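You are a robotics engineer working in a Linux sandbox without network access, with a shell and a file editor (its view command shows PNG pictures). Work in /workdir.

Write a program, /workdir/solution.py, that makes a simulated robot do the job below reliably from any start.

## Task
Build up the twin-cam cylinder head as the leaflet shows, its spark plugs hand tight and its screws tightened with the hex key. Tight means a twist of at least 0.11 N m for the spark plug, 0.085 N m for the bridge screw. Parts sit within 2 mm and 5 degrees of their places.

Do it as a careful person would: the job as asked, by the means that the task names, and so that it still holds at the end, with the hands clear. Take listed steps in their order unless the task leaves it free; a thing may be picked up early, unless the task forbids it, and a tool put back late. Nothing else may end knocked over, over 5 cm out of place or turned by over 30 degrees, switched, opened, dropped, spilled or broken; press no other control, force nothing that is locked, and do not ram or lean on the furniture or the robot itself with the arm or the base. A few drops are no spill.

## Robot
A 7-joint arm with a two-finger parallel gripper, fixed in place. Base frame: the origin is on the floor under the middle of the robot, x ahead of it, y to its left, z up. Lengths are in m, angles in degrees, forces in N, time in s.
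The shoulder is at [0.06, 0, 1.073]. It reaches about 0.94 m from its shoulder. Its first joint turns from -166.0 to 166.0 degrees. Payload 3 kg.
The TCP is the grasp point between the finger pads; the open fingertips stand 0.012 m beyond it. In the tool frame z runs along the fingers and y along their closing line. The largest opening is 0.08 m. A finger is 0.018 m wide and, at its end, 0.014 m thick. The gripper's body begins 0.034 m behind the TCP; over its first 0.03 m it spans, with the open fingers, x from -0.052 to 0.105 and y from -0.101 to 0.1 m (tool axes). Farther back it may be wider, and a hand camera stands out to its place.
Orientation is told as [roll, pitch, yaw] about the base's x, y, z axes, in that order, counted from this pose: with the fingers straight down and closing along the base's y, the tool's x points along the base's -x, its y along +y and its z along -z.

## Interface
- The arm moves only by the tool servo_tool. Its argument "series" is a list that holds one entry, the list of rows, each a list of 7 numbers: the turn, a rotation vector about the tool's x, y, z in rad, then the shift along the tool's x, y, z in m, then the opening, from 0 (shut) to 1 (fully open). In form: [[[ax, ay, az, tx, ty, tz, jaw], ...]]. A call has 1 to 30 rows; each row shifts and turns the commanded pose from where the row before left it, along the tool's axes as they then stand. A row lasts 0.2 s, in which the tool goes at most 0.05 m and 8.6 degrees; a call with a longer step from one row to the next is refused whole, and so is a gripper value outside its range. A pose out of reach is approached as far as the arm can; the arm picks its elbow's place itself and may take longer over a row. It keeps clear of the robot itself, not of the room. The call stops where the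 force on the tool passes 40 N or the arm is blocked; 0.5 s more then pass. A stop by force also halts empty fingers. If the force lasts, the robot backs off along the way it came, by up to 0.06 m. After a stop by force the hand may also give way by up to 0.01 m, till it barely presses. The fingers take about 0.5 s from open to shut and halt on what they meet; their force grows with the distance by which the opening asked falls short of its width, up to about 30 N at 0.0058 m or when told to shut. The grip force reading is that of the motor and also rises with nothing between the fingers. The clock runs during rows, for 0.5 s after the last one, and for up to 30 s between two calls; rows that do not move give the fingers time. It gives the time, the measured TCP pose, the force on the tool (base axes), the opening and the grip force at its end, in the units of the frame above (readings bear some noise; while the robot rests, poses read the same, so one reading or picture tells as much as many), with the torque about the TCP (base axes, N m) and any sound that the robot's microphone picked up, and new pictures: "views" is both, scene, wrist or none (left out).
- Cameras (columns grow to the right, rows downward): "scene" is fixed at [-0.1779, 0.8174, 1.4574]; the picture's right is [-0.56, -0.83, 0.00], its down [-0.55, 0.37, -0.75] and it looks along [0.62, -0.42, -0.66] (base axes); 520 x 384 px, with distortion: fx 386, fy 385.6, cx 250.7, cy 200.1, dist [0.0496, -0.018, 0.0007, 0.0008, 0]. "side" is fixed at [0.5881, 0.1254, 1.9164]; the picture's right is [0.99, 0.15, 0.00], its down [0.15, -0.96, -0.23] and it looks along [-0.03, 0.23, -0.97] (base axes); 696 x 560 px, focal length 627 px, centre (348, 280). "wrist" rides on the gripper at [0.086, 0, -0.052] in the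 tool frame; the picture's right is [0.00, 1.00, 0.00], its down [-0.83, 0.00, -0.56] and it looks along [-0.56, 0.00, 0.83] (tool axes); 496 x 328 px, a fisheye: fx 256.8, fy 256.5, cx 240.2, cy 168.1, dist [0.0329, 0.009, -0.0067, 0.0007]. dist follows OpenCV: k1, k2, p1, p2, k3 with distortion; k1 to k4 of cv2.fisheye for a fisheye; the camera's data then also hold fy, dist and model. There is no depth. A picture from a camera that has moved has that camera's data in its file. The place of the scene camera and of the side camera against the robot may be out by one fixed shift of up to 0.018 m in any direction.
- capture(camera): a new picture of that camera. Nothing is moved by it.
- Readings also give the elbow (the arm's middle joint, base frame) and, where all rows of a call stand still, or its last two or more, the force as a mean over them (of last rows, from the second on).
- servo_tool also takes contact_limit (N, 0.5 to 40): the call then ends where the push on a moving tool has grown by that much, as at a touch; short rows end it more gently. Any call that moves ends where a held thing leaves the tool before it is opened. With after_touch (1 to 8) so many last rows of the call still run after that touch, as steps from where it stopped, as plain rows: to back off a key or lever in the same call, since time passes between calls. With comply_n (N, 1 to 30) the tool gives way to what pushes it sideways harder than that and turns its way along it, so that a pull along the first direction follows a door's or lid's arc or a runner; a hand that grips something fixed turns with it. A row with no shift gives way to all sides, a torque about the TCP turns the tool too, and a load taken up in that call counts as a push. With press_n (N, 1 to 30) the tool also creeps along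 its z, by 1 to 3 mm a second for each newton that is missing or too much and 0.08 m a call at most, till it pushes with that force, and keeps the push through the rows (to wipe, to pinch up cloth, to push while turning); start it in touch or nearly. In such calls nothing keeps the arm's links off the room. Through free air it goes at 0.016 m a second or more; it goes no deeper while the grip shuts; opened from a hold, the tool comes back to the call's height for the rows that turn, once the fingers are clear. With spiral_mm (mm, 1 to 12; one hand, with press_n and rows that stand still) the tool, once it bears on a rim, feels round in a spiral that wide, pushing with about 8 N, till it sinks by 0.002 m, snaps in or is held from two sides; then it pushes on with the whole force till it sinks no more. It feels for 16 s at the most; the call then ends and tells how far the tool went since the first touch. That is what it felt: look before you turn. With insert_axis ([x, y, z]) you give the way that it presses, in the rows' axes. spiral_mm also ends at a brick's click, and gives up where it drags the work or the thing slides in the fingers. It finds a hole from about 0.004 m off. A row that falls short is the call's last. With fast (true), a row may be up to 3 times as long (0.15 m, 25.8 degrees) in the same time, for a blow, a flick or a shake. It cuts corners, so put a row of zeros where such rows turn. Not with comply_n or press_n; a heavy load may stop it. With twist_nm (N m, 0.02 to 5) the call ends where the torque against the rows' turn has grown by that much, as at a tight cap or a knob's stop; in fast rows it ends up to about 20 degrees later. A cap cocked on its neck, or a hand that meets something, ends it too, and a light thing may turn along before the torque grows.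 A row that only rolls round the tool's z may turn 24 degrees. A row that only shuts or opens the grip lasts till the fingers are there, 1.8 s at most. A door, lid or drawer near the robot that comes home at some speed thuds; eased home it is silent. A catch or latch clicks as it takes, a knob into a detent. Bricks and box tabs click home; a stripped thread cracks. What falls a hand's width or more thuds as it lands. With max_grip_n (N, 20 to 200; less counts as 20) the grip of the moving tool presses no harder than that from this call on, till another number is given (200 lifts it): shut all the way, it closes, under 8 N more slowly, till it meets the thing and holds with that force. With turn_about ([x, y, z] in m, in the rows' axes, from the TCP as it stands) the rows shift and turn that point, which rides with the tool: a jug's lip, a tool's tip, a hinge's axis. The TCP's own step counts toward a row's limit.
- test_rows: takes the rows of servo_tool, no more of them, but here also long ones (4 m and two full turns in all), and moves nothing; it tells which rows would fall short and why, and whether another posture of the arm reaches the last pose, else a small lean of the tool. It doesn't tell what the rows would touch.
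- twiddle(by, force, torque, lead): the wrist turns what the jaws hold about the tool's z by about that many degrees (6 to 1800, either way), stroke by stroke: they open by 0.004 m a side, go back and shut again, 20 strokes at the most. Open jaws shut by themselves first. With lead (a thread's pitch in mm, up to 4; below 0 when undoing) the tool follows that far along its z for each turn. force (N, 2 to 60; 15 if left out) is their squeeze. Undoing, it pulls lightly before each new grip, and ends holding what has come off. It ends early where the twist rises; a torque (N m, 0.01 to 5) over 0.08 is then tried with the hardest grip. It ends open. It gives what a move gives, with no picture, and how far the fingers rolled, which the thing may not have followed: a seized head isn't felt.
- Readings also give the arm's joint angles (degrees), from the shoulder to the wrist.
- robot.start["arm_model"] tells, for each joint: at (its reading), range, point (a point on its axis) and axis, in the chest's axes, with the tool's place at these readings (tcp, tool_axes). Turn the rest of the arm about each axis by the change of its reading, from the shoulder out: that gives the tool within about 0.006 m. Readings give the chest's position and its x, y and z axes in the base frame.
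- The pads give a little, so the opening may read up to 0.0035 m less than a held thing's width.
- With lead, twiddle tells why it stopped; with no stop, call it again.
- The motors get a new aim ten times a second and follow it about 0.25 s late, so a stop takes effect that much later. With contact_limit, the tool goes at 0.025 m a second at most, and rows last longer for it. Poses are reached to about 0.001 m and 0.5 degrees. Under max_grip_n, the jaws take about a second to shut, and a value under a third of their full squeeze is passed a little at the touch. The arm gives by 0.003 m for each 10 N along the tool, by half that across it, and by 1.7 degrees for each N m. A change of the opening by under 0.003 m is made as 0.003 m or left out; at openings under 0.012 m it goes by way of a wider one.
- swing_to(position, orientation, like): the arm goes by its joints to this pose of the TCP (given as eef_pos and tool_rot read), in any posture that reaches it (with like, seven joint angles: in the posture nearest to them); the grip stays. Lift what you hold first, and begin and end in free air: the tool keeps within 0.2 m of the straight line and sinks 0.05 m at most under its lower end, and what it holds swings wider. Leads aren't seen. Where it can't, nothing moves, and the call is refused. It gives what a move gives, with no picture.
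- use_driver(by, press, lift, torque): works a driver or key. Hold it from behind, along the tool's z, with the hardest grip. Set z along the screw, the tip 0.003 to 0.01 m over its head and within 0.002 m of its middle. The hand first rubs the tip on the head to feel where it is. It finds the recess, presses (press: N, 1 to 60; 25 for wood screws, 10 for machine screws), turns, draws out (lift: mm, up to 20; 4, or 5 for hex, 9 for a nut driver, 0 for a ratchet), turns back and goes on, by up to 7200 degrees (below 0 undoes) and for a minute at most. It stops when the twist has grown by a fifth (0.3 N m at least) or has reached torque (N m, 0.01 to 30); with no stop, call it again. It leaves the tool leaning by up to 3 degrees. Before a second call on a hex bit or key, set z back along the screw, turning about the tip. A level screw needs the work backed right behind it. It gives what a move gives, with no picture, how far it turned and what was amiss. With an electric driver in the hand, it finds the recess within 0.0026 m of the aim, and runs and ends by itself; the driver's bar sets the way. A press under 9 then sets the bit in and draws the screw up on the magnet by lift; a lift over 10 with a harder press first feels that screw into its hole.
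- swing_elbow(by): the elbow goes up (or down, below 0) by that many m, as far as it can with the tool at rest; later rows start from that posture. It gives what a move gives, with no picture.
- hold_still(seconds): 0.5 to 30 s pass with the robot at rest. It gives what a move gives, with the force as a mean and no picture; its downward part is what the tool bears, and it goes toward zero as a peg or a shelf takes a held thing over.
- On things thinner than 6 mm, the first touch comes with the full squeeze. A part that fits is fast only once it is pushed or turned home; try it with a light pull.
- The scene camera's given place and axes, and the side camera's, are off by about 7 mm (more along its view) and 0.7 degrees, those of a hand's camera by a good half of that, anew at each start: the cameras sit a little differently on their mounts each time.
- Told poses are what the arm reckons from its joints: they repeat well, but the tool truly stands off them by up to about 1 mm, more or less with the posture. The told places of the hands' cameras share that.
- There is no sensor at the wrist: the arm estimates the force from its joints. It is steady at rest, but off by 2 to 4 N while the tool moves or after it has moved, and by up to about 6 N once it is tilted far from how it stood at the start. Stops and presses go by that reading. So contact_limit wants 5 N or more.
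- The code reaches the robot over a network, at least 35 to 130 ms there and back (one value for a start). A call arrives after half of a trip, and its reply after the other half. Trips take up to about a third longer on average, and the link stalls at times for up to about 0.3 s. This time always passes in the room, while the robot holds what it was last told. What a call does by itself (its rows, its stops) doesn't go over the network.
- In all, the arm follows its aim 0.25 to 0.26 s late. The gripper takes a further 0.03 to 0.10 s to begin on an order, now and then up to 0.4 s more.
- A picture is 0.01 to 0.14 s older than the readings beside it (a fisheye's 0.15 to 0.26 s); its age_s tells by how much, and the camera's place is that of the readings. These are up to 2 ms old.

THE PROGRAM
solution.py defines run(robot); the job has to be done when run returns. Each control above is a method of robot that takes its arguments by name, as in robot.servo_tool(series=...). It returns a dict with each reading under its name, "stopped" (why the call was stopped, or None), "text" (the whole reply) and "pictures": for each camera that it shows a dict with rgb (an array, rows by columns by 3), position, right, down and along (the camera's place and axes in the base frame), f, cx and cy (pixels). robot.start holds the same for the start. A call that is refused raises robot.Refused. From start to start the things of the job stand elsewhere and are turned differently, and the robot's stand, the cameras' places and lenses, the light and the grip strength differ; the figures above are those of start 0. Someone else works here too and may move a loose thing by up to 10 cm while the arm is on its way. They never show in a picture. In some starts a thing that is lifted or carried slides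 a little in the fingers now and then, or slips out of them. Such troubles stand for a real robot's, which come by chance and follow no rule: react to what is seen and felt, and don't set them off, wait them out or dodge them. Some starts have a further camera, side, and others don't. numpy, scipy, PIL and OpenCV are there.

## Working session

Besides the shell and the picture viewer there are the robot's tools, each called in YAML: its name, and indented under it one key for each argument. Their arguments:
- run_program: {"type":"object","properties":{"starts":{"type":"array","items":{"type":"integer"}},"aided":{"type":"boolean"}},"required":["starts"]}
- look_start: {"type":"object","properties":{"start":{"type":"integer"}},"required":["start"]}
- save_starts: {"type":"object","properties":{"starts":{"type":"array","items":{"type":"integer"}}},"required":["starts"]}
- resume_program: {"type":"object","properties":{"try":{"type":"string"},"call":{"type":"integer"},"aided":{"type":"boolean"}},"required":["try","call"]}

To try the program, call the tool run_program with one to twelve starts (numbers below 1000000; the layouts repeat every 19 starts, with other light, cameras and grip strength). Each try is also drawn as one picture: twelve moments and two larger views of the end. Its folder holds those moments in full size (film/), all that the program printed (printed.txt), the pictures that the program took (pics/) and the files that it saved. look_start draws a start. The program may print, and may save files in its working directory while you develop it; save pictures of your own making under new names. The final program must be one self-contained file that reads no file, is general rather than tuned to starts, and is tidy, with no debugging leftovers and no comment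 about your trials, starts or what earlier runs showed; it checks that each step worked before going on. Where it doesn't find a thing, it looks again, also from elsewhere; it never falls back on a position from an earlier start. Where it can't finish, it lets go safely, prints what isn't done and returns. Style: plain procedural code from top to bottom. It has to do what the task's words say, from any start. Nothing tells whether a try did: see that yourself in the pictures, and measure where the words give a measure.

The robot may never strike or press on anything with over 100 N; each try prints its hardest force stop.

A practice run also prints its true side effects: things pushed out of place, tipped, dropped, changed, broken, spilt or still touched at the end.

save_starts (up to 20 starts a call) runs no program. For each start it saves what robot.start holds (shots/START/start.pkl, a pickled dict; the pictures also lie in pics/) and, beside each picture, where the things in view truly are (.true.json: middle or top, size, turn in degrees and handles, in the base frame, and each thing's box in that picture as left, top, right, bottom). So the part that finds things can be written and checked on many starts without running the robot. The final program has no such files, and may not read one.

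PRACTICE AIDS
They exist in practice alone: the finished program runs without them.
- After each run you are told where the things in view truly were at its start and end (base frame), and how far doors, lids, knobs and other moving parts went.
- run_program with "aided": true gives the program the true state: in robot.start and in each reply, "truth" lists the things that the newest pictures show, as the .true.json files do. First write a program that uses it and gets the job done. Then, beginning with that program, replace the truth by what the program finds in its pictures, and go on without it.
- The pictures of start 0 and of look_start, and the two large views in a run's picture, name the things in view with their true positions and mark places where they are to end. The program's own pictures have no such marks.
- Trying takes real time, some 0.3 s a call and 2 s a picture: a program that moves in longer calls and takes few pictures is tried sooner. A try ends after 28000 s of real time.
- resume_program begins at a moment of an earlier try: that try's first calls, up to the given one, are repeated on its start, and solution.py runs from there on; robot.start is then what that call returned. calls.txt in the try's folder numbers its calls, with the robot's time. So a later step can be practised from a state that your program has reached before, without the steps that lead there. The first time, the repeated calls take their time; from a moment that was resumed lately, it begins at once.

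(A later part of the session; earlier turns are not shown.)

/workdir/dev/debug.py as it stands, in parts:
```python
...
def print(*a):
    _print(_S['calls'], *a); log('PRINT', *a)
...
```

```bash
cd /workdir; cat src/75_drag* src/80_job*
```

```text
# ---------------------------------------------------------------- things that cannot be lifted where they lie

def plan_drag(thing, to_go):
    """The first of up to three straight drags with the fingers that bring a thing to where it can be lifted."""
    kind, maps, points = thing['kind'], surroundings(thing), surface_of(thing['kind'])
    spacing = (0.015, 0.0055) if kind in RODS else (0.02, 0.02)         # what rolls is dragged nearly along its axis
    moves = [(a, b) for a in (-1, 0, 1) for b in (-1, 0, 1) if a or b and kind not in RODS]
    axes = turn(Z, heading(thing['pose'][:3, 2 if kind in RODS else 0]))[:3, :2] * spacing
    firm = relief(0.001, thing, kinds=set(SHAPES) - set(ROUND))         # small parts may be pushed aside, at a cost
    least = min(headroom(firm, thing['pose'][None], points)[0], 0) - 0.001
    lifting = np.where([grip['use'] <= CARRY for grip in GRIPS[kind]], to_go, np.inf)
    own, tools = grip_costs(kind, thing['pose'], (FIT, CARRY, DRAG, PRESS), maps)
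    costs, reached = {(0, 0): own}, {(0, 0): dict(cost=0)}
    for _ in range(3):
        lifts = []
        for cell, before in list(reached.items()):
            for a, b in moves:
                along = costs[cell]
                for n in range(1, 9):
                    last, end = (cell[0] + (n - 1) * a, cell[1] + (n - 1) * b), (cell[0] + n * a, cell[1] + n * b)
                    if end not in costs:
                        pose = shift(axes @ end) @ thing['pose']
                        free, clear = (headroom(terrain, pose[None], points)[0] > least for terrain in (firm, maps[1]))
                        free &= inward(middle_of(kind, pose)) > -0.005
                        costs[end] = grip_costs(kind, pose, (FIT, CARRY, DRAG, PRESS), maps, free)[0] + (0 if clear else 12)
                    along = np.maximum(along, costs[end])
                    if np.isinf(along.min()):
                        break
                    plan = dict(thing=thing, grip=GRIPS[kind][along.argmin()], tool=tools[along.argmin()], step=shift(axes @ end))
                    plan = {**plan, **before, 'cost': before['cost'] + 6 + along.min() + 0.3 * n}
                    if plan['cost'] < reached.setdefault(end, plan)['cost']:
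                        reached[end] = plan
                    lifts.append(dict(plan, cost=plan['cost'] + (costs[end] + lifting).min() + 4 * np.isinf(costs[last] + lifting).all()))
        best = min(lifts, key=lambda plan: plan['cost'], default=dict(cost=np.inf))
        if np.isfinite(best['cost']):
            break
    return best


def drag(plan):
    thing, grip = plan['thing'], plan['grip']
    if not approach(thing, plan['tool'], grip['opening']):
        return
    start = arm['pose']
    if grip['use'] == PRESS:
        push_down(8, still(3) + rows_along([plan['step'] @ start], 0.006))
    else:
        set_jaws(0)
        send(rows_along([shift(0, 0, 0.002) @ plan['step'] @ start], 0.005), contact_limit=20)
        set_jaws(grip['opening'])
    thing['pose'] = shift(*(arm['pose'] - start)[:2, 3], 0) @ thing['pose']
    arm['failed'].append(start)
    rise(0.04, way_out(start))
    find_again(thing)


def carried_over(value, toll):
    """For each spot, the best of these values less the tolls on the way to it."""
    for n in range(160):
        value = np.maximum(value, cv2.dilate(value, cv2.getStructuringElement((cv2.MORPH_CROSS, cv2.MORPH_RECT)[n % 2], (3, 3))) - toll)
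    return value


def prospects(thing, to_go):
    """As a function of places: how easily a thing can be slid from there to a spot where the hand can take it."""
    kind, maps, places, gap = thing['kind'], surroundings(thing), apply(room['head'], SPOTS), gaps(thing, 0.001)
    rest = max(STOCK[kind][1][kind in CAMS:], key=lambda rest: rest[2, :3] @ thing['pose'][2, :3])
    flat = turn(Z, heading((thing['pose'] @ inverse(rest))[:3, 0])) @ rest
    toll = 0.005 * (3 + 3 * (gap < 0.03) + 8 * (gap < 0.013) + 22 * (gap < 0.006) + 30 * (gap == 0)
                    + 600 * np.clip(radius(places) - 0.87, 0, 1) + 30 * (inward(places) < 0))
    away = np.linalg.norm((places - middle_of(kind, thing['pose']))[..., :2], axis=2)
    ease, value = carried_over(-9.0 * (away > 0.005), toll), np.full(gap.shape, -8.0)
    cells = 6 * np.argwhere(((inward(places) > 0.02) & (away > 0.04))[::6, ::6])
    for cell in sorted(map(tuple, cells), key=lambda cell: -ease[cell]):
        if ease[cell] < (value + ease).max():
            break
        pose = shift(places[cell]) @ flat
        if headroom(maps[8], pose[None], surface_of(kind))[0] > -0.003:
            value[cell] = max(-8, -0.05 * (grip_costs(kind, pose, (FIT, CARRY), maps)[0] + to_go).min())
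    value = np.float32(carried_over(value, toll) + 9)
    return lambda places: sample(value, (apply(inverse(room['head']), places) - SPOTS[0, 0])[..., :2] / 0.005)


def shaft_is_clear(tips, turns, among):
    """Whether the key's shaft is clear of these things, for rows of places of its tip and a turn of the key for each row."""
    ring = np.array([(*point, 0.1) for point in [(0, 0), *circle(0.0036, 6)]])
    origins = tips[:, :, None] + (ring @ turns.transpose(0, 2, 1))[:, None]
    clear = np.ones(tips.shape[:2], bool)
    for thing in among:
        if np.linalg.norm(thing['pose'][:3, 3] - tips[0, 0]) < 0.14 + size_of(thing['kind']) / 2:
            ways = -turns[:, None, None, :, 2] @ thing['pose'][:3, :3]
            clear &= cast(SHAPES[thing['kind']], apply(inverse(thing['pose']), origins), ways)[0].min(2) > 0.1
    return clear


def walls_round(thing):
    """As a function of places: how far they are from what would stop a sliding thing, and the way that leads off it."""
    level, to_map = relief(0, thing)
    free = level < apply(thing['pose'], corners_of(thing['kind']))[:, 2].min() - room['bench'] + 0.004
    gap = np.subtract(*(cv2.distanceTransform(np.uint8(side), cv2.DIST_L2, 5) for side in (free, ~free)))
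    field = np.float32(np.dstack([gap / 1000, unit(np.dstack(np.gradient(gap))) @ to_map[:2, :2]]))
    return lambda places: np.split(sample(field, 1000 * (places @ to_map[:2, :2].T + to_map[:2, 3])[..., ::-1]), [1], -1)


def pushed_ends(thing, tips):
    """Where the two ends of a thing are, step by step, as the key's tip goes along each of these level paths."""
    middle, size, yaw = cv2.minAreaRect(np.float32(apply(thing['pose'], corners_of(thing['kind']))[:, :2]))
    thick, walls = 0.35 * min(size), walls_round(thing)
    along = turn(Z, yaw + 90 * (size[1] > size[0]))[:2, 0] * (max(size) / 2 - thick)
    ends, trail, step = np.tile([middle - along, middle + along], (len(tips), 1, 1)), [], tips[:, 1] - tips[:, 0]
    nearest, jammed = np.minimum(walls(ends)[0], thick), False
    for tip in tips.transpose(1, 0, 2):
        axis = ends[:, 1] - ends[:, 0]
        at = np.clip(((tip - ends[:, 0]) * axis).sum(1) / (axis ** 2).sum(1), 0, 1)[:, None]
        away = ends[:, 0] + at * axis - tip
        depth = np.maximum(0, thick + 0.0026 - np.linalg.norm(away, axis=1, keepdims=True))
        rub = step - unit(away) * (step * unit(away)).sum(1, keepdims=True)
        push = unit(away) * depth + unit(rub) * np.minimum(np.linalg.norm(rub, axis=1, keepdims=True), 0.4 * depth)
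        jammed = jammed | (depth > 0.0035)
        ends = ends + (push * ~jammed)[:, None] * (np.stack([1 - at, at], 1) / ((1 - at) ** 2 + at ** 2)[:, None])
        gap, off_wall = walls(ends)
        ends = ends + off_wall * np.maximum(0, nearest - gap)
        ends = ends.mean(1, keepdims=True) + unit(ends[:, 1:] - ends[:, :1]) * np.linalg.norm(along) * [[-1], [1]]
        trail.append(ends)
    return np.stack(trail, 1)


def plan_stroke(thing, value, held):
    """The best way to push a thing a little toward a better place with the tip of the key, which is held in this way."""
    kind, maps, best = thing['kind'], surroundings(loose('key')[0]), dict(gain=0.003)
    middle, others = middle_of(kind, thing['pose']), [other for other in things if other is not thing and other['kind'] != 'key']
    ways, reach = circle(1, 24) @ room['head'][:2, :2].T, size_of(kind) / 2
    offsets, lengths = np.linspace(-reach, reach, 17), np.arange(-reach - 0.01, 0.03, 0.002)
    paths = (middle[:2] + ways[:, None, None] * lengths[:, None] + (ways[:, ::-1] * [-1, 1])[:, None, None] * offsets[:, None, None]).reshape(-1, len(lengths), 2)
    ends = np.pad(pushed_ends(thing, paths), [(0, 0)] * 3 + [(0, 1)])
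    values = (0.5 * value(ends.mean(2)) + 0.5 * value(ends).mean(2)).reshape(len(ways), len(offsets), -1)
    gains = values - values[..., :1]        # the tip may pass a little to either side: a sure gain counts more than a likely one
    gains = np.maximum(minimum_filter1d(gains, 3, axis=1), 0.2 * uniform_filter1d(gains, 3, axis=1)).reshape(len(paths), -1)
    paths = np.pad(paths, [(0, 0), (0, 0), (0, 1)], constant_values=apply(thing['pose'], corners_of(kind))[:, 2].min() + 0.0015)
    turns = np.array([(turn(Z, azimuth(middle) + yaw) @ turn(Y, lean))[:3, :3]
                      for lean in (0, 10, 20, 30, 42) for yaw in range(0, 360, 45 if lean else 360)])
    spins = np.array([turn(Z, spin) @ shift(-TIP) @ inverse(held) for spin in range(0, 360, 30)])
    for i in np.argsort(-gains.max(1)):
        if gains[i].max() < 1.2 * best['gain']:
            break
        tips = paths[i] + 0.0026 * np.hypot(turns[:, 0, 2], turns[:, 1, 2])[:, None, None] * Z
        free, off_it, strokes = shaft_is_clear(tips, turns, others), shaft_is_clear(tips, turns, [thing]), []
        for n in range(len(turns)):
            first = off_it[n].argmin() - 2
            room_for = np.append(free[n, first:], False).argmin()
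            if first >= 0 and room_for > 3 and gains[i, first:first + room_for].max() > 1.2 * best['gain']:
                last = first + gains[i, first:first + room_for].argmax()
                strokes += [(last, [frame(turns[n], tips[n, j]) @ spin for j in (first, last)]) for spin in spins]
        if strokes:
            tools = np.array([stroke[1] for stroke in strokes]).reshape(-1, 4, 4)
            costs = tool_costs(tools, np.full(len(tools), 0.0165), maps)
            costs[headroom(maps[4], tools, apply(held, SHAPES['key'][0]['corners'])) < 0.003] = np.inf
            nets = gains[i, [stroke[0] for stroke in strokes]] / (1 + costs.reshape(-1, 2).max(1) / 20)
            if nets.max() > best['gain']:
                last, tools = strokes[nets.argmax()]
                best = dict(gain=nets.max(), thing=thing, tools=tools, step=shift((ends[i, last] - ends[i, 0]).mean(0)))
    return best


def best_stroke(kind, to_go, held):
    return max((plan_stroke(thing, prospects(thing, to_go), held) for thing in loose(kind)), key=lambda plan: plan['gain'])


def rake(kind, to_go):
    """Push a thing out with the key's tip, stroke by stroke, till the fingers can take it."""
    for grip in GRIPS['key'][:8:2]:
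        if 'thing' in best_stroke(kind, to_go, inverse(grip['pose'])):
            break
    else:
        for thing in loose(kind):
            find_again(thing)
        raise Trouble('the %s lies where neither the hand nor the key gets at it' % kind)
    gauge_key(fetch('key', room['head'] @ shift(0, 0, 0.26), (FIT, CARRY), [other is grip for other in GRIPS['key']]))
    for _ in range(15):
        plan = best_stroke(kind, to_go, arm['held'])
        if 'thing' not in plan:
            break
        (start, end), thing, back = plan['tools'], plan['thing'], shift(0.03 * (plan['tools'][0] @ arm['held'])[:3, 2])
        arm['aim'] = start
        travel(back @ start)
        make_room(start)
        if lower(start) < 0.003:
            send(rows_along([end], 0.002), contact_limit=8)
            thing['pose'] = plan['step'] @ thing['pose']
        arm['failed'].append(start)
        move(back @ arm['pose'])
        find_again(thing)
        if best_pick(loose(kind), to_go)['cost'] < 18:
            break
    put_aside()


def dislodge(candidates, to_go):
    plan = min((plan_drag(thing, to_go) for thing in candidates), key=lambda plan: plan['cost'])
    if np.isfinite(plan['cost']):
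        drag(plan)
    elif candidates[0]['kind'] == 'key':
        raise Lost('the key lies where the hand cannot get at it')
    else:
        rake(candidates[0]['kind'], to_go)


# ---------------------------------------------------------------- the job

# In the leaflet's order: the kind, its seat in the head's frame, the height over the seat at which it is let go of,
# and how deep it has gone in by then.
PARTS = ([('plug', (x, 0, -0.012), 0.006, 0.006) for x in (-PLUG_X, PLUG_X)]
         + [('large tappet', (x, CAM_Y, -0.0146), 0.004, 0.0106) for x in BORE_X]
         + [('small tappet', (x, -CAM_Y, -0.0146), 0.004, 0.0106) for x in BORE_X]
         + [('inlet cam', (0, CAM_Y, WALL), 0, 0.011), ('exhaust cam', (0, -CAM_Y, WALL), 0, 0.011)]
         + [('bridge', (x, 0, WALL), 0, 0.0085) for x in (-WALL_X, WALL_X)]
         + [('screw', (x, y, 0.0207), 0.009, 0.0108) for x in (-WALL_X, WALL_X) for y in (-SCREW_Y, SCREW_Y)])
TEETH = {'inlet cam': 2.0, 'exhaust cam': 1.3}       # a camshaft's roll at which a gap of its sprocket is on top
DRIVEN = 0.0067         # how far the key's tip goes below the top of a loose screw as it drives that home


def recover():
    """After a mishap: look for what has been dropped, or put down what is held so that it is taken anew."""
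    arm['failed'].append(arm['aim'])
    thing = arm['load']
    if has_slipped():
        pose = arm['pose'] @ arm['held']
        thing['pose'], arm['load'] = shift(0, 0, room['bench'] - middle_of(thing['kind'], pose)[2]) @ pose, None
        set_jaws(arm['grip']['opening'])
        find_again(thing)
    elif thing and thing['kind'] != 'key':
        put_aside()


def persist(step, *arguments):
    for tries in range(6):
        try:
            if tries:
                recover()
            return step(*arguments)
        except (Trouble, ValueError, IndexError) as trouble:       # the latter two come of pictures that show nothing to go by
            print('Trying again:', trouble)
    raise Lost('a step failed again and again')


def is_seated(thing, seat, views):
    """Whether a thing's pose, as these pictures gave it, is that of its seat. Of a screw only the head shows, and a camshaft may be rolled."""
    kind, points = thing['kind'], corners_of(thing['kind'])
    if kind == 'screw' or kind in CAMS:
        points = [0.028 * Z] if kind == 'screw' else [-0.1 * X, 0.1 * X]
    elif angle(seat[:3, 2], thing['pose'][:3, 2]) > 5.5:
        return False
    return all(seeming_shift(view, points, upright(kind, seat), thing['pose']) < 0.002 for view in views)


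def sits(thing, seat):
    """Whether a picture shows a thing in its seat."""
    thing['pose'], cam = upright(thing['kind'], seat), look()
    return refit([cam], thing, 0.001, 1) > 0.4 and is_seated(thing, seat, [cam])


def second_look(thing, seat):
    """The same from several sides. If the thing is not in its seat, this finds where it is."""
    cams, tries = pictures_of(middle_of(thing['kind'], seat), 0.2, 3), []
    for height in (0, 0.005, 0.01):
        thing['pose'] = upright(thing['kind'], shift(0, 0, height) @ seat)
        refit(cams, thing, 0.003, 5, (9, 6, 4))
        if thing['kind'] in CAMS:
            fit_roll(cams, thing, range(-60, 61, 15))
        tries.append((refit(cams, thing, 0.001, 2), thing['pose']))
    share, thing['pose'] = max(tries, key=lambda item: item[0])
    if share < 0.4 and not thing['fitted']:
        find_again(thing)
    return share >= 0.4 and is_seated(thing, seat, cams)


def press_home(thing, seat):
    """Press a thing down with the shut fingertips; tells how far over its seat it then stands, or below zero if nothing is felt."""
    thing['pose'] = seat
    costs, tools = grip_costs(thing['kind'], seat, (PRESS,), surroundings(thing))
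    tool = arm['aim'] = tools[costs.argmin()]
    travel(shift(0, 0, 0.04) @ tool)
    set_jaws(0)
    move(shift(0, 0, 0.02) @ tool)
    high = lower(shift(0, 0, -0.003) @ tool, 8) - 0.003
    if high > 0.0015:
        push_down(22)
        high = arm['pose'][2, 3] - tool[2, 3]
    rise(0.04)
    return high


def tighten_plug(plug, seat):
    """Screw a plug in with the fingers; tells whether it has come tight at its seat's height."""
    top = posture(apply(seat, 0.064 * Z), 45)
    travel(shift(0, 0, 0.04) @ top)
    set_jaws(0.04)
    lower(top)
    for _ in range(6):
        stopped = call('twiddle', by=1800, force=15, torque=0.2, lead=1.25)['stopped']
        if stopped:
            break
    set_jaws(0.04)
    rise(0.05)
    return bool(stopped) and (sits(plug, seat) or second_look(plug, seat))


def place(kind, seat, drop, depth):
    """Put a part of this kind into its seat, unless one that has been lost has fallen in by itself."""
    thing = dict(kind=kind, pose=seat, fitted=True)
    if kind in missing() and second_look(thing, seat) and (kind not in TAPPETS or press_home(thing, seat) > -0.0015):
        things.append(thing)
        thing['fitted'] = False
    else:
        tool = fetch(kind, shift(0, 0, drop) @ seat)
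        thing = arm['load']
        insert(tool, depth)
    return thing


def gauge_roll(thing, seat):
    """How far a camshaft in its bearings is rolled. Its lobes have told that roughly, and the twenty teeth of its sprocket tell it finely."""
    roll = heading((inverse(seat) @ thing['pose'])[1:3, 1])
    cam = pictures_of(apply(seat, -0.112 * X), 0.14, 1, seat[:3, :3] @ (1, 0, -0.6))[0]
    rims = circle(0.0243, 120) + grid(0.0015, 0.0015, 0.0003).reshape(-1, 1, 3)[..., :2]
    pixels = project(cam, apply(seat, np.insert(rims, 0, -0.112, axis=2)))
    light = hues(sample(cam['rgb'], pixels))[2]
    ripple = np.clip(light - gaussian_filter1d(light, 3, mode='wrap'), -0.15, 0.15) * sample(cam['clear'], pixels)
    wave = max(ripple @ np.exp(2j * np.pi * np.arange(120) / 6), key=abs)
    if abs(wave) > 3:
        roll += wrap(np.angle(wave, deg=True) + 20 * (TEETH[thing['kind']] - roll)) / 20
    thing['pose'] = seat @ turn(X, roll)
    return roll


def roll_back(thing, seat):
    """Turn a camshaft that lies in its bearings till its lobes stand as they should."""
    plan, pose = best_pick([thing], grip_costs(thing['kind'], seat, (FIT,), surroundings(thing))[0]), thing['pose']
    if np.isfinite(plan['cost']) and approach(thing, plan['tool'], GRIPS[thing['kind']][plan['number']]['opening']):
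        grasp(thing, plan['number'])
        send(rows_along([shift(0, 0, 0.001) @ seat @ inverse(pose) @ arm['pose']]) + still())
        let_go()


def confirm(thing, seat):
    """Whether a part that has just been put in sits as it should."""
    if thing['kind'] in RODS:
        return sits(thing, seat) or second_look(thing, seat)
    if thing['kind'] not in CAMS:
        high = press_home(thing, seat)
        if high < -0.0015:
            find_again(thing)
            return False
        return high < 0.0015 or second_look(thing, seat)
    for _ in range(4):
        if not second_look(thing, seat):
            break
        if abs(gauge_roll(thing, seat)) < 3:
            return True
        roll_back(thing, seat)
    return False


def install(kind, seat, drop, depth):
    """Fit a part of this kind, anew if it does not come to sit as it should."""
    rest, fall = (shift(0, 0, drop) @ seat, 0) if kind == 'plug' else (seat, drop)      # a plug rests on its thread at first
    for _ in range(4):
        thing = persist(place, kind, rest, fall, depth)
        if persist(confirm, thing, rest):
            break
    else:
        raise Lost('the %s does not come to sit in its place' % kind)
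    if kind == 'plug':
        thing['tight'] = any(persist(tighten_plug, thing, seat) for _ in range(2))
    forget(thing)
    things.append(dict(thing, pose=seat, fitted=True))
    arm.update(failed=[], blocked=[])


def hold_key(screw):
    """Get the key into the hand so that it sits straight there."""
    for _ in range(3):
        fetch('key', room['head'] @ shift(0, -SCREW_Y, 0.18))
        gauge_key(posture(apply(screw['pose'], 0.168 * Z), 90))
        off, askew = apart(arm['held'], inverse(arm['grip']['pose']))
        if off < 0.007 and askew < 3.5:
            return
        put_aside()
    raise Trouble('the key does not sit straight in the fingers')


def tighten_screw(screw, spin):
    """Drive a screw home with the key; tells whether it has come tight, with the tip where it belongs."""
    hold_key(screw)
    top, tip = apply(screw['pose'], 0.0306 * Z), apply(arm['held'], TIP)
    tools = [posture(top + 0.0065 * Z, spin, lean) @ shift(-tip) for lean in np.arange(0, 5, 0.25)]
    stretches = np.linalg.norm(chain(solve_joints(tools)[0])[2][:, 5] - SHOULDER, axis=1)
    tool = arm['aim'] = tools[np.argmin(np.maximum(stretches, STRETCH))]       # it leans only as much as the reach calls for
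    travel(shift(0, 0, 0.01) @ tool)
    settle(tool)
    for _ in range(8):
        stopped = call('use_driver', by=3600, press=10, lift=5, torque=0.25)['stopped']
        if stopped or has_slipped():
            break
        if angle(arm['pose'][:3, 2], tool[:3, 2]) > 1.5:
            pivot = apply(arm['pose'], tip)
            send(rows_along([shift(pivot) @ swing(arm['pose'][:3, 2], tool[:3, 2]) @ shift(-pivot) @ arm['pose']]))
    end = arm['pose']       # on its way out the key is rocked about its shaft, so that it does not stick
    send(rows_along([end @ turn(Z, -0.5 - 2 * (n % 2)) @ shift(0, 0, -0.0012 * n) for n in range(1, 16)]))
    check_grip()
    miss = apply(end, tip) - (top - DRIVEN * Z)
    return 'twist' in (stopped or '') and np.linalg.norm(miss[:2]) < 0.0045 and -0.005 < miss[2] < 0.003


def key_is_home():
    return any(key is not arm['load'] and np.linalg.norm(key['pose'][:3, 3] - apply(stand['pose'], HOSTS['stand'][0][0])) < 0.008
               and abs(key['pose'][:3, 0] @ turn(Z, room['key yaw'])[:3, 0]) > 0.9
               for key in of_kind('key') for stand in of_kind('stand'))


def return_key():
    if not key_is_home():
        stand = loose('stand')[0]['pose']
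        stow(fetch('key', shift(apply(stand, HOSTS['stand'][0][0])) @ turn(Z, room['key yaw']), (FIT, CARRY)))


def prepare():
    persist(find_head)
    persist(take_stock, FIRST_ROWS)
    if missing():
        persist(take_stock, SECOND_ROWS)
    room['key yaw'] = heading(loose('key')[0]['pose'][:3, 0])
    room['spread'] = apply(inverse(room['head']), [middle_of(thing['kind'], thing['pose']) for thing in things])[:, :2]


def fitted(kind):
    return [thing for thing in of_kind(kind) if thing['fitted']]


def build():
    for kind, spot, drop, depth in PARTS:
        seat = room['head'] @ shift(spot)
        if not any(apart(thing['pose'], seat)[0] < 0.005 for thing in fitted(kind)):
            install(kind, seat, drop, depth)
    for spin in 2 * (135, 60, 170, 100, 25):        # where the key misses a recess, it comes back turned another way
        for screw in fitted('screw'):
            screw['tight'] = screw.get('tight') or persist(tighten_screw, screw, spin)


def check_camshafts():
    """The later work may have rolled a camshaft in its bearings."""
    for kind, spot, _, _ in PARTS:
        if kind in CAMS and not all(persist(confirm, thing, room['head'] @ shift(spot)) for thing in fitted(kind)):
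            print('Not done: the %s is not known to lie as it should' % kind)


def wind_up():
    """Put down whatever is still in the hand, and take the hand clear."""
    if arm['load'] and not has_slipped():
        put_aside()
    if 'head' in room:
        travel(posture(apply(room['head'], (0, -0.1, 0.25)), 0))


def report():
    for kind in dict.fromkeys(part[0] for part in PARTS):
        short = STOCK[kind][0] - len(fitted(kind))
        slack = sum(not thing.get('tight') for thing in fitted(kind)) if kind in RODS else 0
        if short or slack:
            print('Not done: %s, %d not fitted and %d not known to be tight' % (kind, short, slack))
    if 'key yaw' not in room or not key_is_home():
        print('Not done: the key is not known to be back in its stand')


def attempt(step, *arguments):
    """Whether a step could be carried through."""
    try:
        step(*arguments)
        return True
    except Exception as reason:
        print('Stopped:', reason)
        return False


def run(robot):
    start_up(robot)
    if attempt(prepare):
        attempt(build)
        attempt(persist, return_key)
        attempt(check_camshafts)
    if not attempt(persist, wind_up) and arm['load']:
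        attempt(lower, shift(0, 0, room['bench'] - arm['pose'][2, 3]) @ arm['pose'])
        attempt(let_go)
    report()
```

```bash
cd /workdir/dev; export OMP_NUM_THREADS=1 OPENBLAS_NUM_THREADS=1; cat t73.py; python3 t73.py 032; cat t72.py; python3 t72.py 032; python3 -m pyflakes ../solution.py; python3 -m pycodestyle --version; awk 'length>130' ../solution.py | wc -l
```

```text
from lib import *
import os
for pat in sys.argv[1:]:
  for d in sorted(glob.glob('/workdir/runs/%s_*'%pat)):
    cams={}; br={}; tap=[]
    fs=sorted(glob.glob(d+'/c[0-9]*.pkl'))
    for f in fs[-12:]:
        cam,(a,r,t),truth=pickle.load(open(f,'rb'))
        for x in truth:
            p=apply(inverse(r['head']),np.array(x['centre']))*1000
            if 'camshaft' in x['name']: cams[x['name'][:2]]=(x['tilt'],p.round(1).tolist())
            if 'bearing' in x['name']: br[np.sign(p[0])]=(x['tilt'],p.round(1).tolist())
    print(os.path.basename(d),cams,list(br.values()))
032_start100 {'in': (2, [-14.7, 43.4, 22.2]), 'ex': (0, [-9.1, -42.8, 22.2])} [(0, [-89.0, 0.3, 31.2]), (0, [87.8, 0.3, 31.2])]
032_start101 {'in': (1, [-14.1, 43.3, 22.6]), 'ex': (2, [-9.8, -42.9, 22.6])} [(0, [-88.3, 0.2, 31.6]), (0, [87.1, 0.2, 31.6])]
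032_start103 {'in': (0, [-15.4, 44.1, 22.0]), 'ex': (1, [-8.9, -41.5, 22.0])} [(0, [-88.9, 0.1, 31.0]), (0, [87.2, 1.1, 31.0])]
032_start104 {'in': (0, [-12.9, 43.1, 22.1]), 'ex': (1, [-7.0, -42.9, 22.1])} [(0, [88.0, 0.1, 31.1]), (0, [-88.0, 0.2, 31.1])]
032_start108 {'in': (0, [-15.2, 42.8, 22.5]), 'ex': (0, [-8.1, -43.5, 22.5])} [(0, [87.4, -0.4, 31.5]), (0, [-89.4, -0.3, 31.5])]
032_start111 {'in': (1, [-13.3, 42.9, 22.0]), 'ex': (0, [-8.2, -42.6, 22.0])} [(0, [87.9, -0.1, 31.0]), (0, [-88.2, 0.4, 31.0])]
032_start112 {'in': (0, [-12.9, 43.7, 21.9]), 'ex': (0, [-7.5, -42.6, 21.9])} [(0, [88.1, 0.2, 30.9]), (0, [-88.0, 0.1, 30.9])]
032_start95 {'in': (3, [-12.6, 42.7, 23.5]), 'ex': (0, [-8.0, -42.9, 23.5])} [(0, [-87.0, -0.1, 32.5]), (0, [89.1, -0.2, 32.5])]
032_start96 {'in': (1, [-13.3, 42.3, 22.2]), 'ex': (0, [-7.7, -43.9, 22.2])} [(0, [-87.6, -0.8, 31.2]), (0, [88.5, -0.1, 31.2])]
032_start97 {'in': (1, [-14.5, 43.2, 22.0]), 'ex': (0, [-9.3, -42.8, 22.0])} [(0, [-89.4, -0.1, 31.0]), (0, [86.6, 0.5, 31.0])]
032_start98 {'in': (1, [-13.8, 42.9, 22.2]), 'ex': (1, [-8.8, -43.1, 22.2])} [(0, [87.2, -0.1, 32.2]), (0, [-88.8, -0.1, 32.2])]
032_start99 {'in': (81, [-146.6, 5.7, -63.0]), 'ex': (0, [-310.0, 118.1, -46.0])} [(0, [239.5, 36.9, -73.0])]
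from lib import *
import os
for d in sorted(glob.glob('/workdir/runs/%s_*'%sys.argv[1])):
    best={}
    for f in sorted(glob.glob(d+'/c[0-9]*.pkl'))[-25:]:
        cam,(a,r,t),truth=pickle.load(open(f,'rb'))
        for x in truth:
            if 'screw' in x['name']:
                p=apply(inverse(r['head']),np.array(x['centre']))*1000
                if abs(abs(p[0])-88)<5 and abs(abs(p[1])-64)<5: best[(np.sign(p[0]),np.sign(p[1]))]=(f[-8:-4],round(p[2],1))
    print(os.path.basename(d),{'%+d%+d'%k:v for k,v in sorted(best.items())})
032_start100 {'-1+1': ('0717', np.float64(31.2)), '+1+1': ('0717', np.float64(31.2))}
032_start101 {'+1-1': ('0835', np.float64(31.6)), '+1+1': ('0835', np.float64(31.6))}
032_start103 {'+1-1': ('0795', np.float64(31.0)), '+1+1': ('0795', np.float64(31.0))}
032_start104 {'-1-1': ('0761', np.float64(31.1)), '+1-1': ('0761', np.float64(31.1))}
032_start108 {'-1-1': ('0579', np.float64(31.5)), '-1+1': ('0597', np.float64(31.5)), '+1+1': ('0597', np.float64(31.5))}
032_start111 {'-1-1': ('0697', np.float64(31.0)), '+1+1': ('0697', np.float64(31.0))}
032_start112 {'-1-1': ('0605', np.float64(30.9)), '-1+1': ('0605', np.float64(30.9))}
032_start95 {'-1-1': ('0932', np.float64(32.5)), '+1+1': ('0932', np.float64(32.5))}
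032_start96 {'-1+1': ('0746', np.float64(31.2)), '+1+1': ('0746', np.float64(31.2))}
032_start97 {'-1-1': ('0858', np.float64(31.0)), '-1+1': ('0858', np.float64(31.0))}
032_start98 {'-1-1': ('0690', np.float64(37.2))}
032_start99 {}
32
python3.13: No module named pyflakes
python3.13: No module named pycodestyle
```

```bash
cd /workdir; ls runs | tail -20; ls runs/032_start95; tail -30 runs/032_start95/printed.txt
```

```text
031_start56
031_start59
031_start61
031_start66
031_start68
031_start76
031_start84
032_start100
032_start101
032_start103
032_start104
032_start108
032_start111
032_start112
032_start95
032_start96
032_start97
032_start98
032_start99
033_start98
all.txt
c0002.pkl
c0004.pkl
c0006.pkl
c0008.pkl
c0010.pkl
c0012.pkl
c0015.pkl
c0017.pkl
c0020.pkl
c0022.pkl
c0025.pkl
c0027.pkl
c0029.pkl
c0031.pkl
c0033.pkl
c0035.pkl
c0037.pkl
c0039.pkl
c0041.pkl
c0043.pkl
c0045.pkl
c0047.pkl
c0049.pkl
c0051.pkl
c0053.pkl
c0055.pkl
c0062.pkl
c0068.pkl
c0076.pkl
c0078.pkl
c0089.pkl
c0091.pkl
c0093.pkl
c0095.pkl
c0102.pkl
c0110.pkl
c0118.pkl
c0120.pkl
c0127.pkl
c0143.pkl
c0151.pkl
c0170.pkl
c0177.pkl
c0195.pkl
c0202.pkl
c0220.pkl
c0227.pkl
c0240.pkl
c0249.pkl
c0266.pkl
c0273.pkl
c0286.pkl
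c0293.pkl
c0310.pkl
c0317.pkl
c0326.pkl
c0328.pkl
c0330.pkl
c0332.pkl
c0334.pkl
c0341.pkl
c0348.pkl
c0350.pkl
c0352.pkl
c0354.pkl
c0356.pkl
c0364.pkl
c0383.pkl
c0391.pkl
c0393.pkl
c0395.pkl
c0397.pkl
c0404.pkl
c0419.pkl
c0426.pkl
c0431.pkl
c0433.pkl
c0435.pkl
c0437.pkl
c0440.pkl
c0447.pkl
c0452.pkl
c0455.pkl
c0466.pkl
c0468.pkl
c0470.pkl
c0472.pkl
c0479.pkl
c0489.pkl
c0491.pkl
c0498.pkl
c0500.pkl
c0508.pkl
c0510.pkl
c0513.pkl
c0515.pkl
c0522.pkl
c0529.pkl
c0531.pkl
c0533.pkl
c0541.pkl
c0543.pkl
c0545.pkl
c0552.pkl
c0554.pkl
c0556.pkl
c0563.pkl
c0565.pkl
c0567.pkl
c0573.pkl
c0575.pkl
c0577.pkl
c0583.pkl
c0585.pkl
c0587.pkl
c0593.pkl
c0595.pkl
c0597.pkl
c0599.pkl
c0601.pkl
c0608.pkl
c0610.pkl
c0612.pkl
c0615.pkl
c0627.pkl
c0629.pkl
c0631.pkl
c0634.pkl
c0641.pkl
c0648.pkl
c0650.pkl
c0658.pkl
c0665.pkl
c0677.pkl
c0686.pkl
c0695.pkl
c0708.pkl
c0723.pkl
c0725.pkl
c0727.pkl
c0736.pkl
c0738.pkl
c0741.pkl
c0744.pkl
c0751.pkl
c0760.pkl
c0771.pkl
c0773.pkl
c0775.pkl
c0784.pkl
c0786.pkl
c0789.pkl
c0792.pkl
c0799.pkl
c0806.pkl
c0817.pkl
c0819.pkl
c0821.pkl
c0830.pkl
c0832.pkl
c0834.pkl
c0836.pkl
c0843.pkl
c0852.pkl
c0863.pkl
c0875.pkl
c0877.pkl
c0889.pkl
c0891.pkl
c0894.pkl
c0896.pkl
c0903.pkl
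c0905.pkl
c0911.pkl
c0913.pkl
c0915.pkl
c0917.pkl
c0919.pkl
c0921.pkl
c0923.pkl
c0925.pkl
c0927.pkl
c0930.pkl
c0932.pkl
calls.txt
cp_0.pkl
cp_109.pkl
cp_110.pkl
cp_118.pkl
cp_135.pkl
cp_141.pkl
cp_160.pkl
cp_167.pkl
cp_17.pkl
cp_186.pkl
cp_193.pkl
cp_211.pkl
cp_218.pkl
cp_231.pkl
cp_237.pkl
cp_256.pkl
cp_264.pkl
cp_278.pkl
cp_284.pkl
cp_302.pkl
cp_308.pkl
cp_324.pkl
cp_332.pkl
cp_346.pkl
cp_354.pkl
cp_373.pkl
cp_381.pkl
cp_411.pkl
cp_417.pkl
cp_430.pkl
cp_437.pkl
cp_451.pkl
cp_452.pkl
cp_488.pkl
cp_489.pkl
cp_53.pkl
cp_647.pkl
cp_648.pkl
cp_663.pkl
cp_67.pkl
cp_675.pkl
cp_68.pkl
cp_684.pkl
cp_693.pkl
cp_706.pkl
cp_721.pkl
cp_758.pkl
cp_76.pkl
cp_769.pkl
cp_804.pkl
cp_815.pkl
cp_850.pkl
cp_861.pkl
cp_873.pkl
cp_915.pkl
cp_923.pkl
cp_932.pkl
film
film.png
log.txt
pics
printed.txt
solution.py
933 end t=3791 cpu=329
```

```bash
cd /workdir; cp -r src /tmp/src_033; grep -n '.\{121,\}' solution.py | wc -l; grep -n '.\{127,\}' src/*.py | cut -c1-220; cat dev/ed.py; python3 - <<'E'
import ast,re
s=open('solution.py').read()
t=ast.parse(s)
names=[]
for n in t.body:
    if isinstance(n,(ast.FunctionDef,ast.ClassDef)): names.append(n.name)
    elif isinstance(n,ast.Assign):
        for x in n.targets:
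            names+= [y.id for y in ast.walk(x) if isinstance(y,ast.Name)]
    elif isinstance(n,(ast.Import,ast.ImportFrom)): names+=[a.asname or a.name for a in n.names]
print([n for n in names if len(re.findall(r'\b%s\b'%n,s))<2])
E
```

```text
90
src/35_shapes.py:82:             + [post(19, 20.1, r, BLACK, (x, 0)) for x, r in ((-95, 3.2), (-65, 3.2), (-35, 3.2), (-5, 3.2), (40, 7), (90, 7))],
src/35_shapes.py:87:    'head': [box((-121, -96, -82), (121, 96, -73), GREEN), box((-94, -67, -73), (94, 67, -16), STEEL), box((-97.5, -72, -16), (97.5, 72, 0), STEEL)]
src/35_shapes.py:91:                box((11 * a, 77 * b, -43), (17 * a, 88 * b, -37), STEEL), box((67 * a, 77 * b, -43), (73 * a, 88 * b, -37), STEEL))],
src/40_head.py:78:    return np.array([*cv2.minEnclosingCircle(points.astype(np.float32))[0], room['bench'] + DECK]) if len(points) > 50 else None
src/40_head.py:98:    inlet, exhaust = (sample(cam['rgb'], project(cam, apply(best[1], label + [0, y, 0]))).mean((0, 1)) for y in (0.0625, -0.0625))
src/50_survey.py:42:    red, blue, _ = hues(np.vstack([sample(cam['rgb'], project(cam, spots))[sample(cam['clear'], project(cam, spots)) > 0.99] for cam in cams]))
src/50_survey.py:105:        maps['rim'] = shares[..., WOOD] + shares[..., GREEN] + (0 if BROWN in maps else shares[..., BROWN] + 0.5 * shares[..., FLOOR])
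src/50_survey.py:117:            found.append((best[row, column], shift(spots[row, column] - height * Z) @ frame(zone['pose'][:3, :3]) @ turn(Z, best_yaw[row, column]) @ rest))
src/50_survey.py:126:    worth = [sample(view['clear'], project(view, points)).mean() / np.linalg.norm(view['pose'][:3, 3] - pose[:3, 3]) ** 2 for view in views]
src/50_survey.py:139:    """Set a thing's pose by its outline in pictures, and tell how well that fits. Its height and tilt may be out by so much."""
src/50_survey.py:190:    thing['pose'] = poses[np.argmax(sum(edge_strength(view, marks[::1 + len(marks) // 80], poses).mean(1) for view, marks in zip(views, outlines)))]
src/50_survey.py:197:    seen = sum(sample(view['clear'], project(view, apply(pose, some[None, :, :3]))).sum() for view, some in zip(views, marks) if len(some))
src/50_survey.py:207:        first = thing['pose'] = max(first @ SIDES, key=lambda pose: refit(views, dict(thing, pose=pose), reaches=(9, 6, 4, 2)))
src/50_survey.py:293:FIRST_ROWS = [(-0.17, 0.27, np.linspace(-0.51, 0.51, 7)), (-0.02, 0.35, (0.42, 0.25, -0.25, -0.42)), (0.12, 0.27, np.linspace(-0.51, 0.51, 7))]
src/50_survey.py:294:SECOND_ROWS = [(-0.24, 0.22, np.linspace(-0.56, 0.56, 8)), (-0.06, 0.22, np.linspace(-0.56, 0.56, 8)), (0.17, 0.22, np.linspace(-0.56, 0.56, 8))]
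src/60_plan.py:54:FINGER = np.vstack([skin((-9, 0, -6), (9, 14.5, 12), 3.7), skin((-9, 6, -15), (9, 21, -9), 6), skin((-9, 4, -34), (9, 26, -20), 7)])
src/60_plan.py:59:BALL = np.array([(x, y, -np.sqrt(0.058 ** 2 - x * x - y * y)) for x, y, _ in grid(0.056, 0.056, 0.016).reshape(-1, 3) if np.hypot(x, y) < 0.058])
src/60_plan.py:88:    return sum((np.linalg.norm(tools[:, :3, 3] - tool[:3, 3], axis=1) < 0.02) & (np.abs(tools - tool).max((1, 2)) < 0.3) for tool in tried)
src/60_plan.py:99:        cost[some] += sum(weight * (headroom(maps[margin], tools[some], fingers(opening)) < 0) for margin, weight in ((4, 1.5), (8, 0.5)))
src/60_plan.py:141:                          1.5 * n + (abs(slant - 45) / 20 if fits and slant < 60 else 0), FIT if fits and slant < 60 and n < 2 else CARRY)]
src/60_plan.py:179:            + [g for slant in range(45, 136, 15) for g in grip((-3, 0, 12 + (90 - slant) / 15), Y, slanted(slant), width, 2, CARRY)]
src/60_plan.py:182:            + [g for slant in (0, 15, 30, 45) for g in grip((offset(slant), 0, 24 + corner(slant)), Y, slanted(slant), 0, 3, PRESS)])
src/60_plan.py:192:              for g in grip((x, 0, z), Y, slanted(slant), width, cost + 7 * (abs(x - balance) > 30 and use == FIT), use, turn(X, roll))]
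src/60_plan.py:207:    return ([g for slant in steep for g in grip((0, 0, -3 if slant else 0), Y, slanted(slant), 16.5, 0, CARRY if slant else FIT)]
src/60_plan.py:209:            + [g for slant in (-55, -45, 45, 55) for g in grip((0, -5.7 * np.sign(slant), 0), X, slanted(slant, Y), 73.5, 3, CARRY)]
src/60_plan.py:210:            + [g for x in (-22, 22) for slant in SLANTS for g in grip((x, 0, 1.5 + corner(slant)), Y, slanted(slant), 19.4, 3, CARRY, flat)]
src/60_plan.py:211:            + [g for slant in (0, -15, 15) for g in grip((0, 23, 1.5 + corner(slant)), X, slanted(slant, Y), 14, 3, CARRY, flat)]
src/60_plan.py:212:            + [g for y in (45, 70, 90) for slant in SLANTS for g in grip((0, y, 1 + corner(slant)), X, slanted(slant, Y), 6, 4, DRAG, flat)]
src/60_plan.py:240:            if kind != 'key' or grip['pose'][2, 2] > -0.5 or np.isinf(cast(SHAPES[kind][:1], eye, unit([0.8 * TIP - eye]))[0]):
src/65_move.py:12:    """These poses, which the arm reaches with these joint angles, at higher levels; drawn in where they would be out of reach."""
src/65_move.py:20:    """Poses that lead to a goal along the arm's own easy way, at this height over the bench or more, and clear of all that is known."""
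src/65_move.py:45:        high = raised(np.array([arm['pose'], goal]), np.array([arm['joints'], *solve_joints([goal])[0]]), room['bench'] + 0.34)
src/65_move.py:48:        call('swing_to', position=high[1][:3, 3].tolist(), orientation=angles.tolist(), like=solve_joints(high[1:])[0][0].tolist())
src/65_move.py:68:    costs += angle(sights, facing) / (20 if n > 1 else 5) + np.array([abs(spin_of(view) - spin_of(arm['pose'])) for view in views]) / 200
src/70_handle.py:41:    """Look at a thing from above, and bring the fingers down to it. Gives False if it is not just where it was thought to be."""
src/70_handle.py:146:    """Lower the load into a hole or a bearing, which guides it over the last stretch of this depth, and let go of it there."""
src/70_handle.py:226:        held = np.array([host['pose'] @ shift(spot) @ way for host in hosts(kind) for spot in HOSTS[host['kind']][0] for way in turns])
src/70_handle.py:289:            costs, tools = grip_costs(thing['kind'], thing['pose'], (FIT, CARRY), surroundings(thing, slope), np.isfinite(to_go))
src/70_handle.py:317:    """Get a loose thing into a grip that suits a goal, by way of better places if need be. Gives the tool's pose at the goal."""
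src/70_handle.py:331:        plan = best_pick([thing for thing in candidates if kind in CAMS or not strays and (kind not in RODS or lies_flat(thing))], to_go)
src/75_drag.py:31:                    plan = dict(thing=thing, grip=GRIPS[kind][along.argmin()], tool=tools[along.argmin()], step=shift(axes @ end))
src/75_drag.py:35:                    lifts.append(dict(plan, cost=plan['cost'] + (costs[end] + lifting).min() + 4 * np.isinf(costs[last] + lifting).all()))
src/75_drag.py:62:        value = np.maximum(value, cv2.dilate(value, cv2.getStructuringElement((cv2.MORPH_CROSS, cv2.MORPH_RECT)[n % 2], (3, 3))) - toll)
src/75_drag.py:133:    middle, others = middle_of(kind, thing['pose']), [other for other in things if other is not thing and other['kind'] != 'key']
src/75_drag.py:136:    paths = (middle[:2] + ways[:, None, None] * lengths[:, None] + (ways[:, ::-1] * [-1, 1])[:, None, None] * offsets[:, None, None]).reshape(-1, len(lengths), 2)
src/75_drag.py:139:    gains = values - values[..., :1]        # the tip may pass a little to either side: a sure gain counts more than a likely one
src/75_drag.py:141:    paths = np.pad(paths, [(0, 0), (0, 0), (0, 1)], constant_values=apply(thing['pose'], corners_of(kind))[:, 2].min() + 0.0015)
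src/80_job.py:36:        except (Trouble, ValueError, IndexError) as trouble:       # the latter two come of pictures that show nothing to go by
src/80_job.py:42:    """Whether a thing's pose, as these pictures gave it, is that of its seat. Of a screw only the head shows, and a camshaft may be rolled."""
src/80_job.py:73:    """Press a thing down with the shut fingertips; tells how far over its seat it then stands, or below zero if nothing is felt."""
src/80_job.py:117:    """How far a camshaft in its bearings is rolled. Its lobes have told that roughly, and the twenty teeth of its sprocket tell it finely."""
src/80_job.py:211:    return any(key is not arm['load'] and np.linalg.norm(key['pose'][:3, 3] - apply(stand['pose'], HOSTS['stand'][0][0])) < 0.008
def sub(f,a,b,n=1):
    import glob
    f=glob.glob('/workdir/src/'+f+'*')[0]
    s=open(f).read(); assert s.count(a)>=1,(f,a)
    assert n==0 or s.count(a)==1,('many',f,a)
    open(f,'w').write(s.replace(a,b))
def cut(f,a,b,new=''):
    """replace from a up to (not including) b; b None = end"""
    import glob
    f=glob.glob('/workdir/src/'+f+'*')[0]
    s=open(f).read(); i=s.index(a); j=len(s) if b is None else s.index(b,i+1)
    open(f,'w').write(s[:i]+new+s[j:])
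['DOWEL_Y', 'run']
```

```bash
cd /workdir; grep -n '.\{121,126\}$' src/*.py | awk -F: '{l=$0; sub(/^[^:]*:[^:]*:/,"",l); if (length(l)<=126) print}' | cut -c1-200
```

```text
src/30_edges.py:30:    """Look across each mark for its edge. Gives the pixels found, their normals, which marks show, and which were found."""
src/35_shapes.py:21:    return dict(corners=corners, planes=np.unique(hull.equations.round(6), axis=0), edges=np.array(edges), colour=colour)
src/35_shapes.py:78:    'key': [solid([(x * a, *(p * size)) for x, size in ((33.2, 1), (36.7, 0.6)) for a in (-1, 1) for p in OCTAGON], RED),
src/35_shapes.py:90:                box((79 * a, 0, 0), (97.5 * a, 72 * b, 22.5), STEEL), box((8 * a, 66 * b, -59), (76 * a, 77 * b, -21), STEEL),
src/40_head.py:18:        marks += [ring_marks(np.array([side * WALL_X, y, WALL - 0.0003]), 0.003, LIGHTER, 12) for y in (-SCREW_Y, SCREW_Y)]
src/40_head.py:31:        marks.append(line_marks((0.009, y + side * 0.001, PAD[3]), (0.009, y + side * 0.008, PAD[3]), -side * LIGHTER, 6))
src/40_head.py:126:            parts = [((project(dict(cam, pose=cam['tool'] @ mount), apply(cam['tool'] if on_hand else head, points)) - pixels)
src/50_survey.py:222:    flat = dict(thing, pose=shift(end) @ turn(Z, heading((thing['pose'] @ inverse(first))[:3, 0])) @ shift(-start) @ first)
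src/50_survey.py:262:                apart_by = [np.linalg.norm(middle_of(kind, pose) - middle_of(kind, other['pose'])) for other in of_kind(kind)]
src/50_survey.py:275:    return views[np.argmin(slant / 15 + 6 * strain(joints) + abs(ways[:, 0] - spin_of(arm['pose'])) / 300 + 100 * ~reached)]
src/50_survey.py:287:                spare = min(view[2, 3] - room['bench'] - 0.16, headroom(relief(0.02), view[None], hand_points())[0] - 0.03)
src/60_plan.py:22:        low, high = (np.clip(ends * 1000, 0, 2000 * MAP).astype(int) for ends in (corners.min(0), corners.max(0) + 0.002))
src/60_plan.py:36:    return cv2.dilate(level, cv2.getStructuringElement(cv2.MORPH_ELLIPSE, (int(2000 * margin) + 1,) * 2)), map_frame(slope)
src/60_plan.py:55:BODY = np.array([((-20, -101, -68), (20, 101, -34)), ((-35, -101, -100), (35, 101, -75)), ((-52, -22, -82), (-25, 22, -45)),
src/60_plan.py:57:                 ((-42, -101, -165), (42, 45, -103)), ((-20, 45, -130), (20, 101, -103)), ((-45, -45, -260), (45, 45, -170))])
src/60_plan.py:71:    return headroom(terrain, np.tile(np.eye(4), (len(joints), 1, 1)), np.concatenate([b[:, None] + BALL for b in balls], 1))
src/60_plan.py:107:    return np.where(good & (times_among(tools, arm['blocked']) < 2), cost + 6 * times_among(tools, arm['failed']), np.inf)
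src/60_plan.py:119:    pose = frame(np.array([np.cross(closing, pointing), closing, pointing]).T, np.array(middle) / 1000) @ shift(0, 0, -0.003)
src/60_plan.py:147:    They take it so far from its middle, the pads stand aside by so much, and the fingertips end at these heights, all in mm.
src/60_plan.py:176:    return ([g for slant in (0, 10, 20, 30, 40) for g in grip((0, 0, 11.7 + corner(slant)), Y, slanted(slant), width, 0, FIT)]
src/60_plan.py:205:    """Grips across the handle, on its ends, by which a key that has fallen is set upright, and for moving it as it lies."""
src/60_plan.py:222:             + skew_grips('screw', 12, (*range(-50, 51, 10), -80, 80, 90), (0.8,), (0, -4, 4, -7, 7), SLANTS + (-36, 36)),
src/60_plan.py:263:    poses, openings, costs, use = (np.array([g[key] for g in GRIPS[kind]]) for key in ('pose', 'opening', 'cost', 'use'))
src/65_move.py:40:    """Go over everything on the bench, and down to a pose. Where the arm's posture is in the way, it swings round high up."""
src/65_move.py:63:    """Pictures of a place from n sides that differ as much as can be, looking about this way and past what the hand holds."""
src/65_move.py:101:        thing['kind'] != 'leaflet' and np.linalg.norm((thing['pose'][:3, 3] - below)[:2]) < 0.18 and is_gone(cams, thing)))]
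src/65_move.py:109:            cams = survey([(np.clip(y + aside, -0.25, 0.15), 0.28, x + aside * np.array([-1, 1])) for aside in (-0.09, 0.09)])
src/70_handle.py:69:    seen = min(inverse(arm['pose']) @ likenesses(thing['kind'], thing['pose']), key=lambda pose: np.abs(pose - nominal).sum())
src/70_handle.py:109:    """See how the key sits in the fingers, near a pose of the tool, at a place where the bare bench lies behind its tip."""
src/70_handle.py:110:    poses = np.array([shift(offset) @ tool for offset in sorted(grid(0.24, 0.24, 0.02).reshape(-1, 3), key=np.linalg.norm)])
src/75_drag.py:27:                        costs[end] = grip_costs(kind, pose, (FIT, CARRY, DRAG, PRESS), maps, free)[0] + (0 if clear else 12)
src/75_drag.py:87:    """Whether the key's shaft is clear of these things, for rows of places of its tip and a turn of the key for each row."""
src/75_drag.py:104:    return lambda places: np.split(sample(field, 1000 * (places @ to_map[:2, :2].T + to_map[:2, 3])[..., ::-1]), [1], -1)
src/75_drag.py:131:    """The best way to push a thing a little toward a better place with the tip of the key, which is held in this way."""
src/75_drag.py:140:    gains = np.maximum(minimum_filter1d(gains, 3, axis=1), 0.2 * uniform_filter1d(gains, 3, axis=1)).reshape(len(paths), -1)
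src/75_drag.py:168:    return max((plan_stroke(thing, prospects(thing, to_go), held) for thing in loose(kind)), key=lambda plan: plan['gain'])
src/80_job.py:161:    rest, fall = (shift(0, 0, drop) @ seat, 0) if kind == 'plug' else (seat, drop)      # a plug rests on its thread at first
src/80_job.py:193:    tool = arm['aim'] = tools[np.argmin(np.maximum(stretches, STRETCH))]       # it leans only as much as the reach calls for
```

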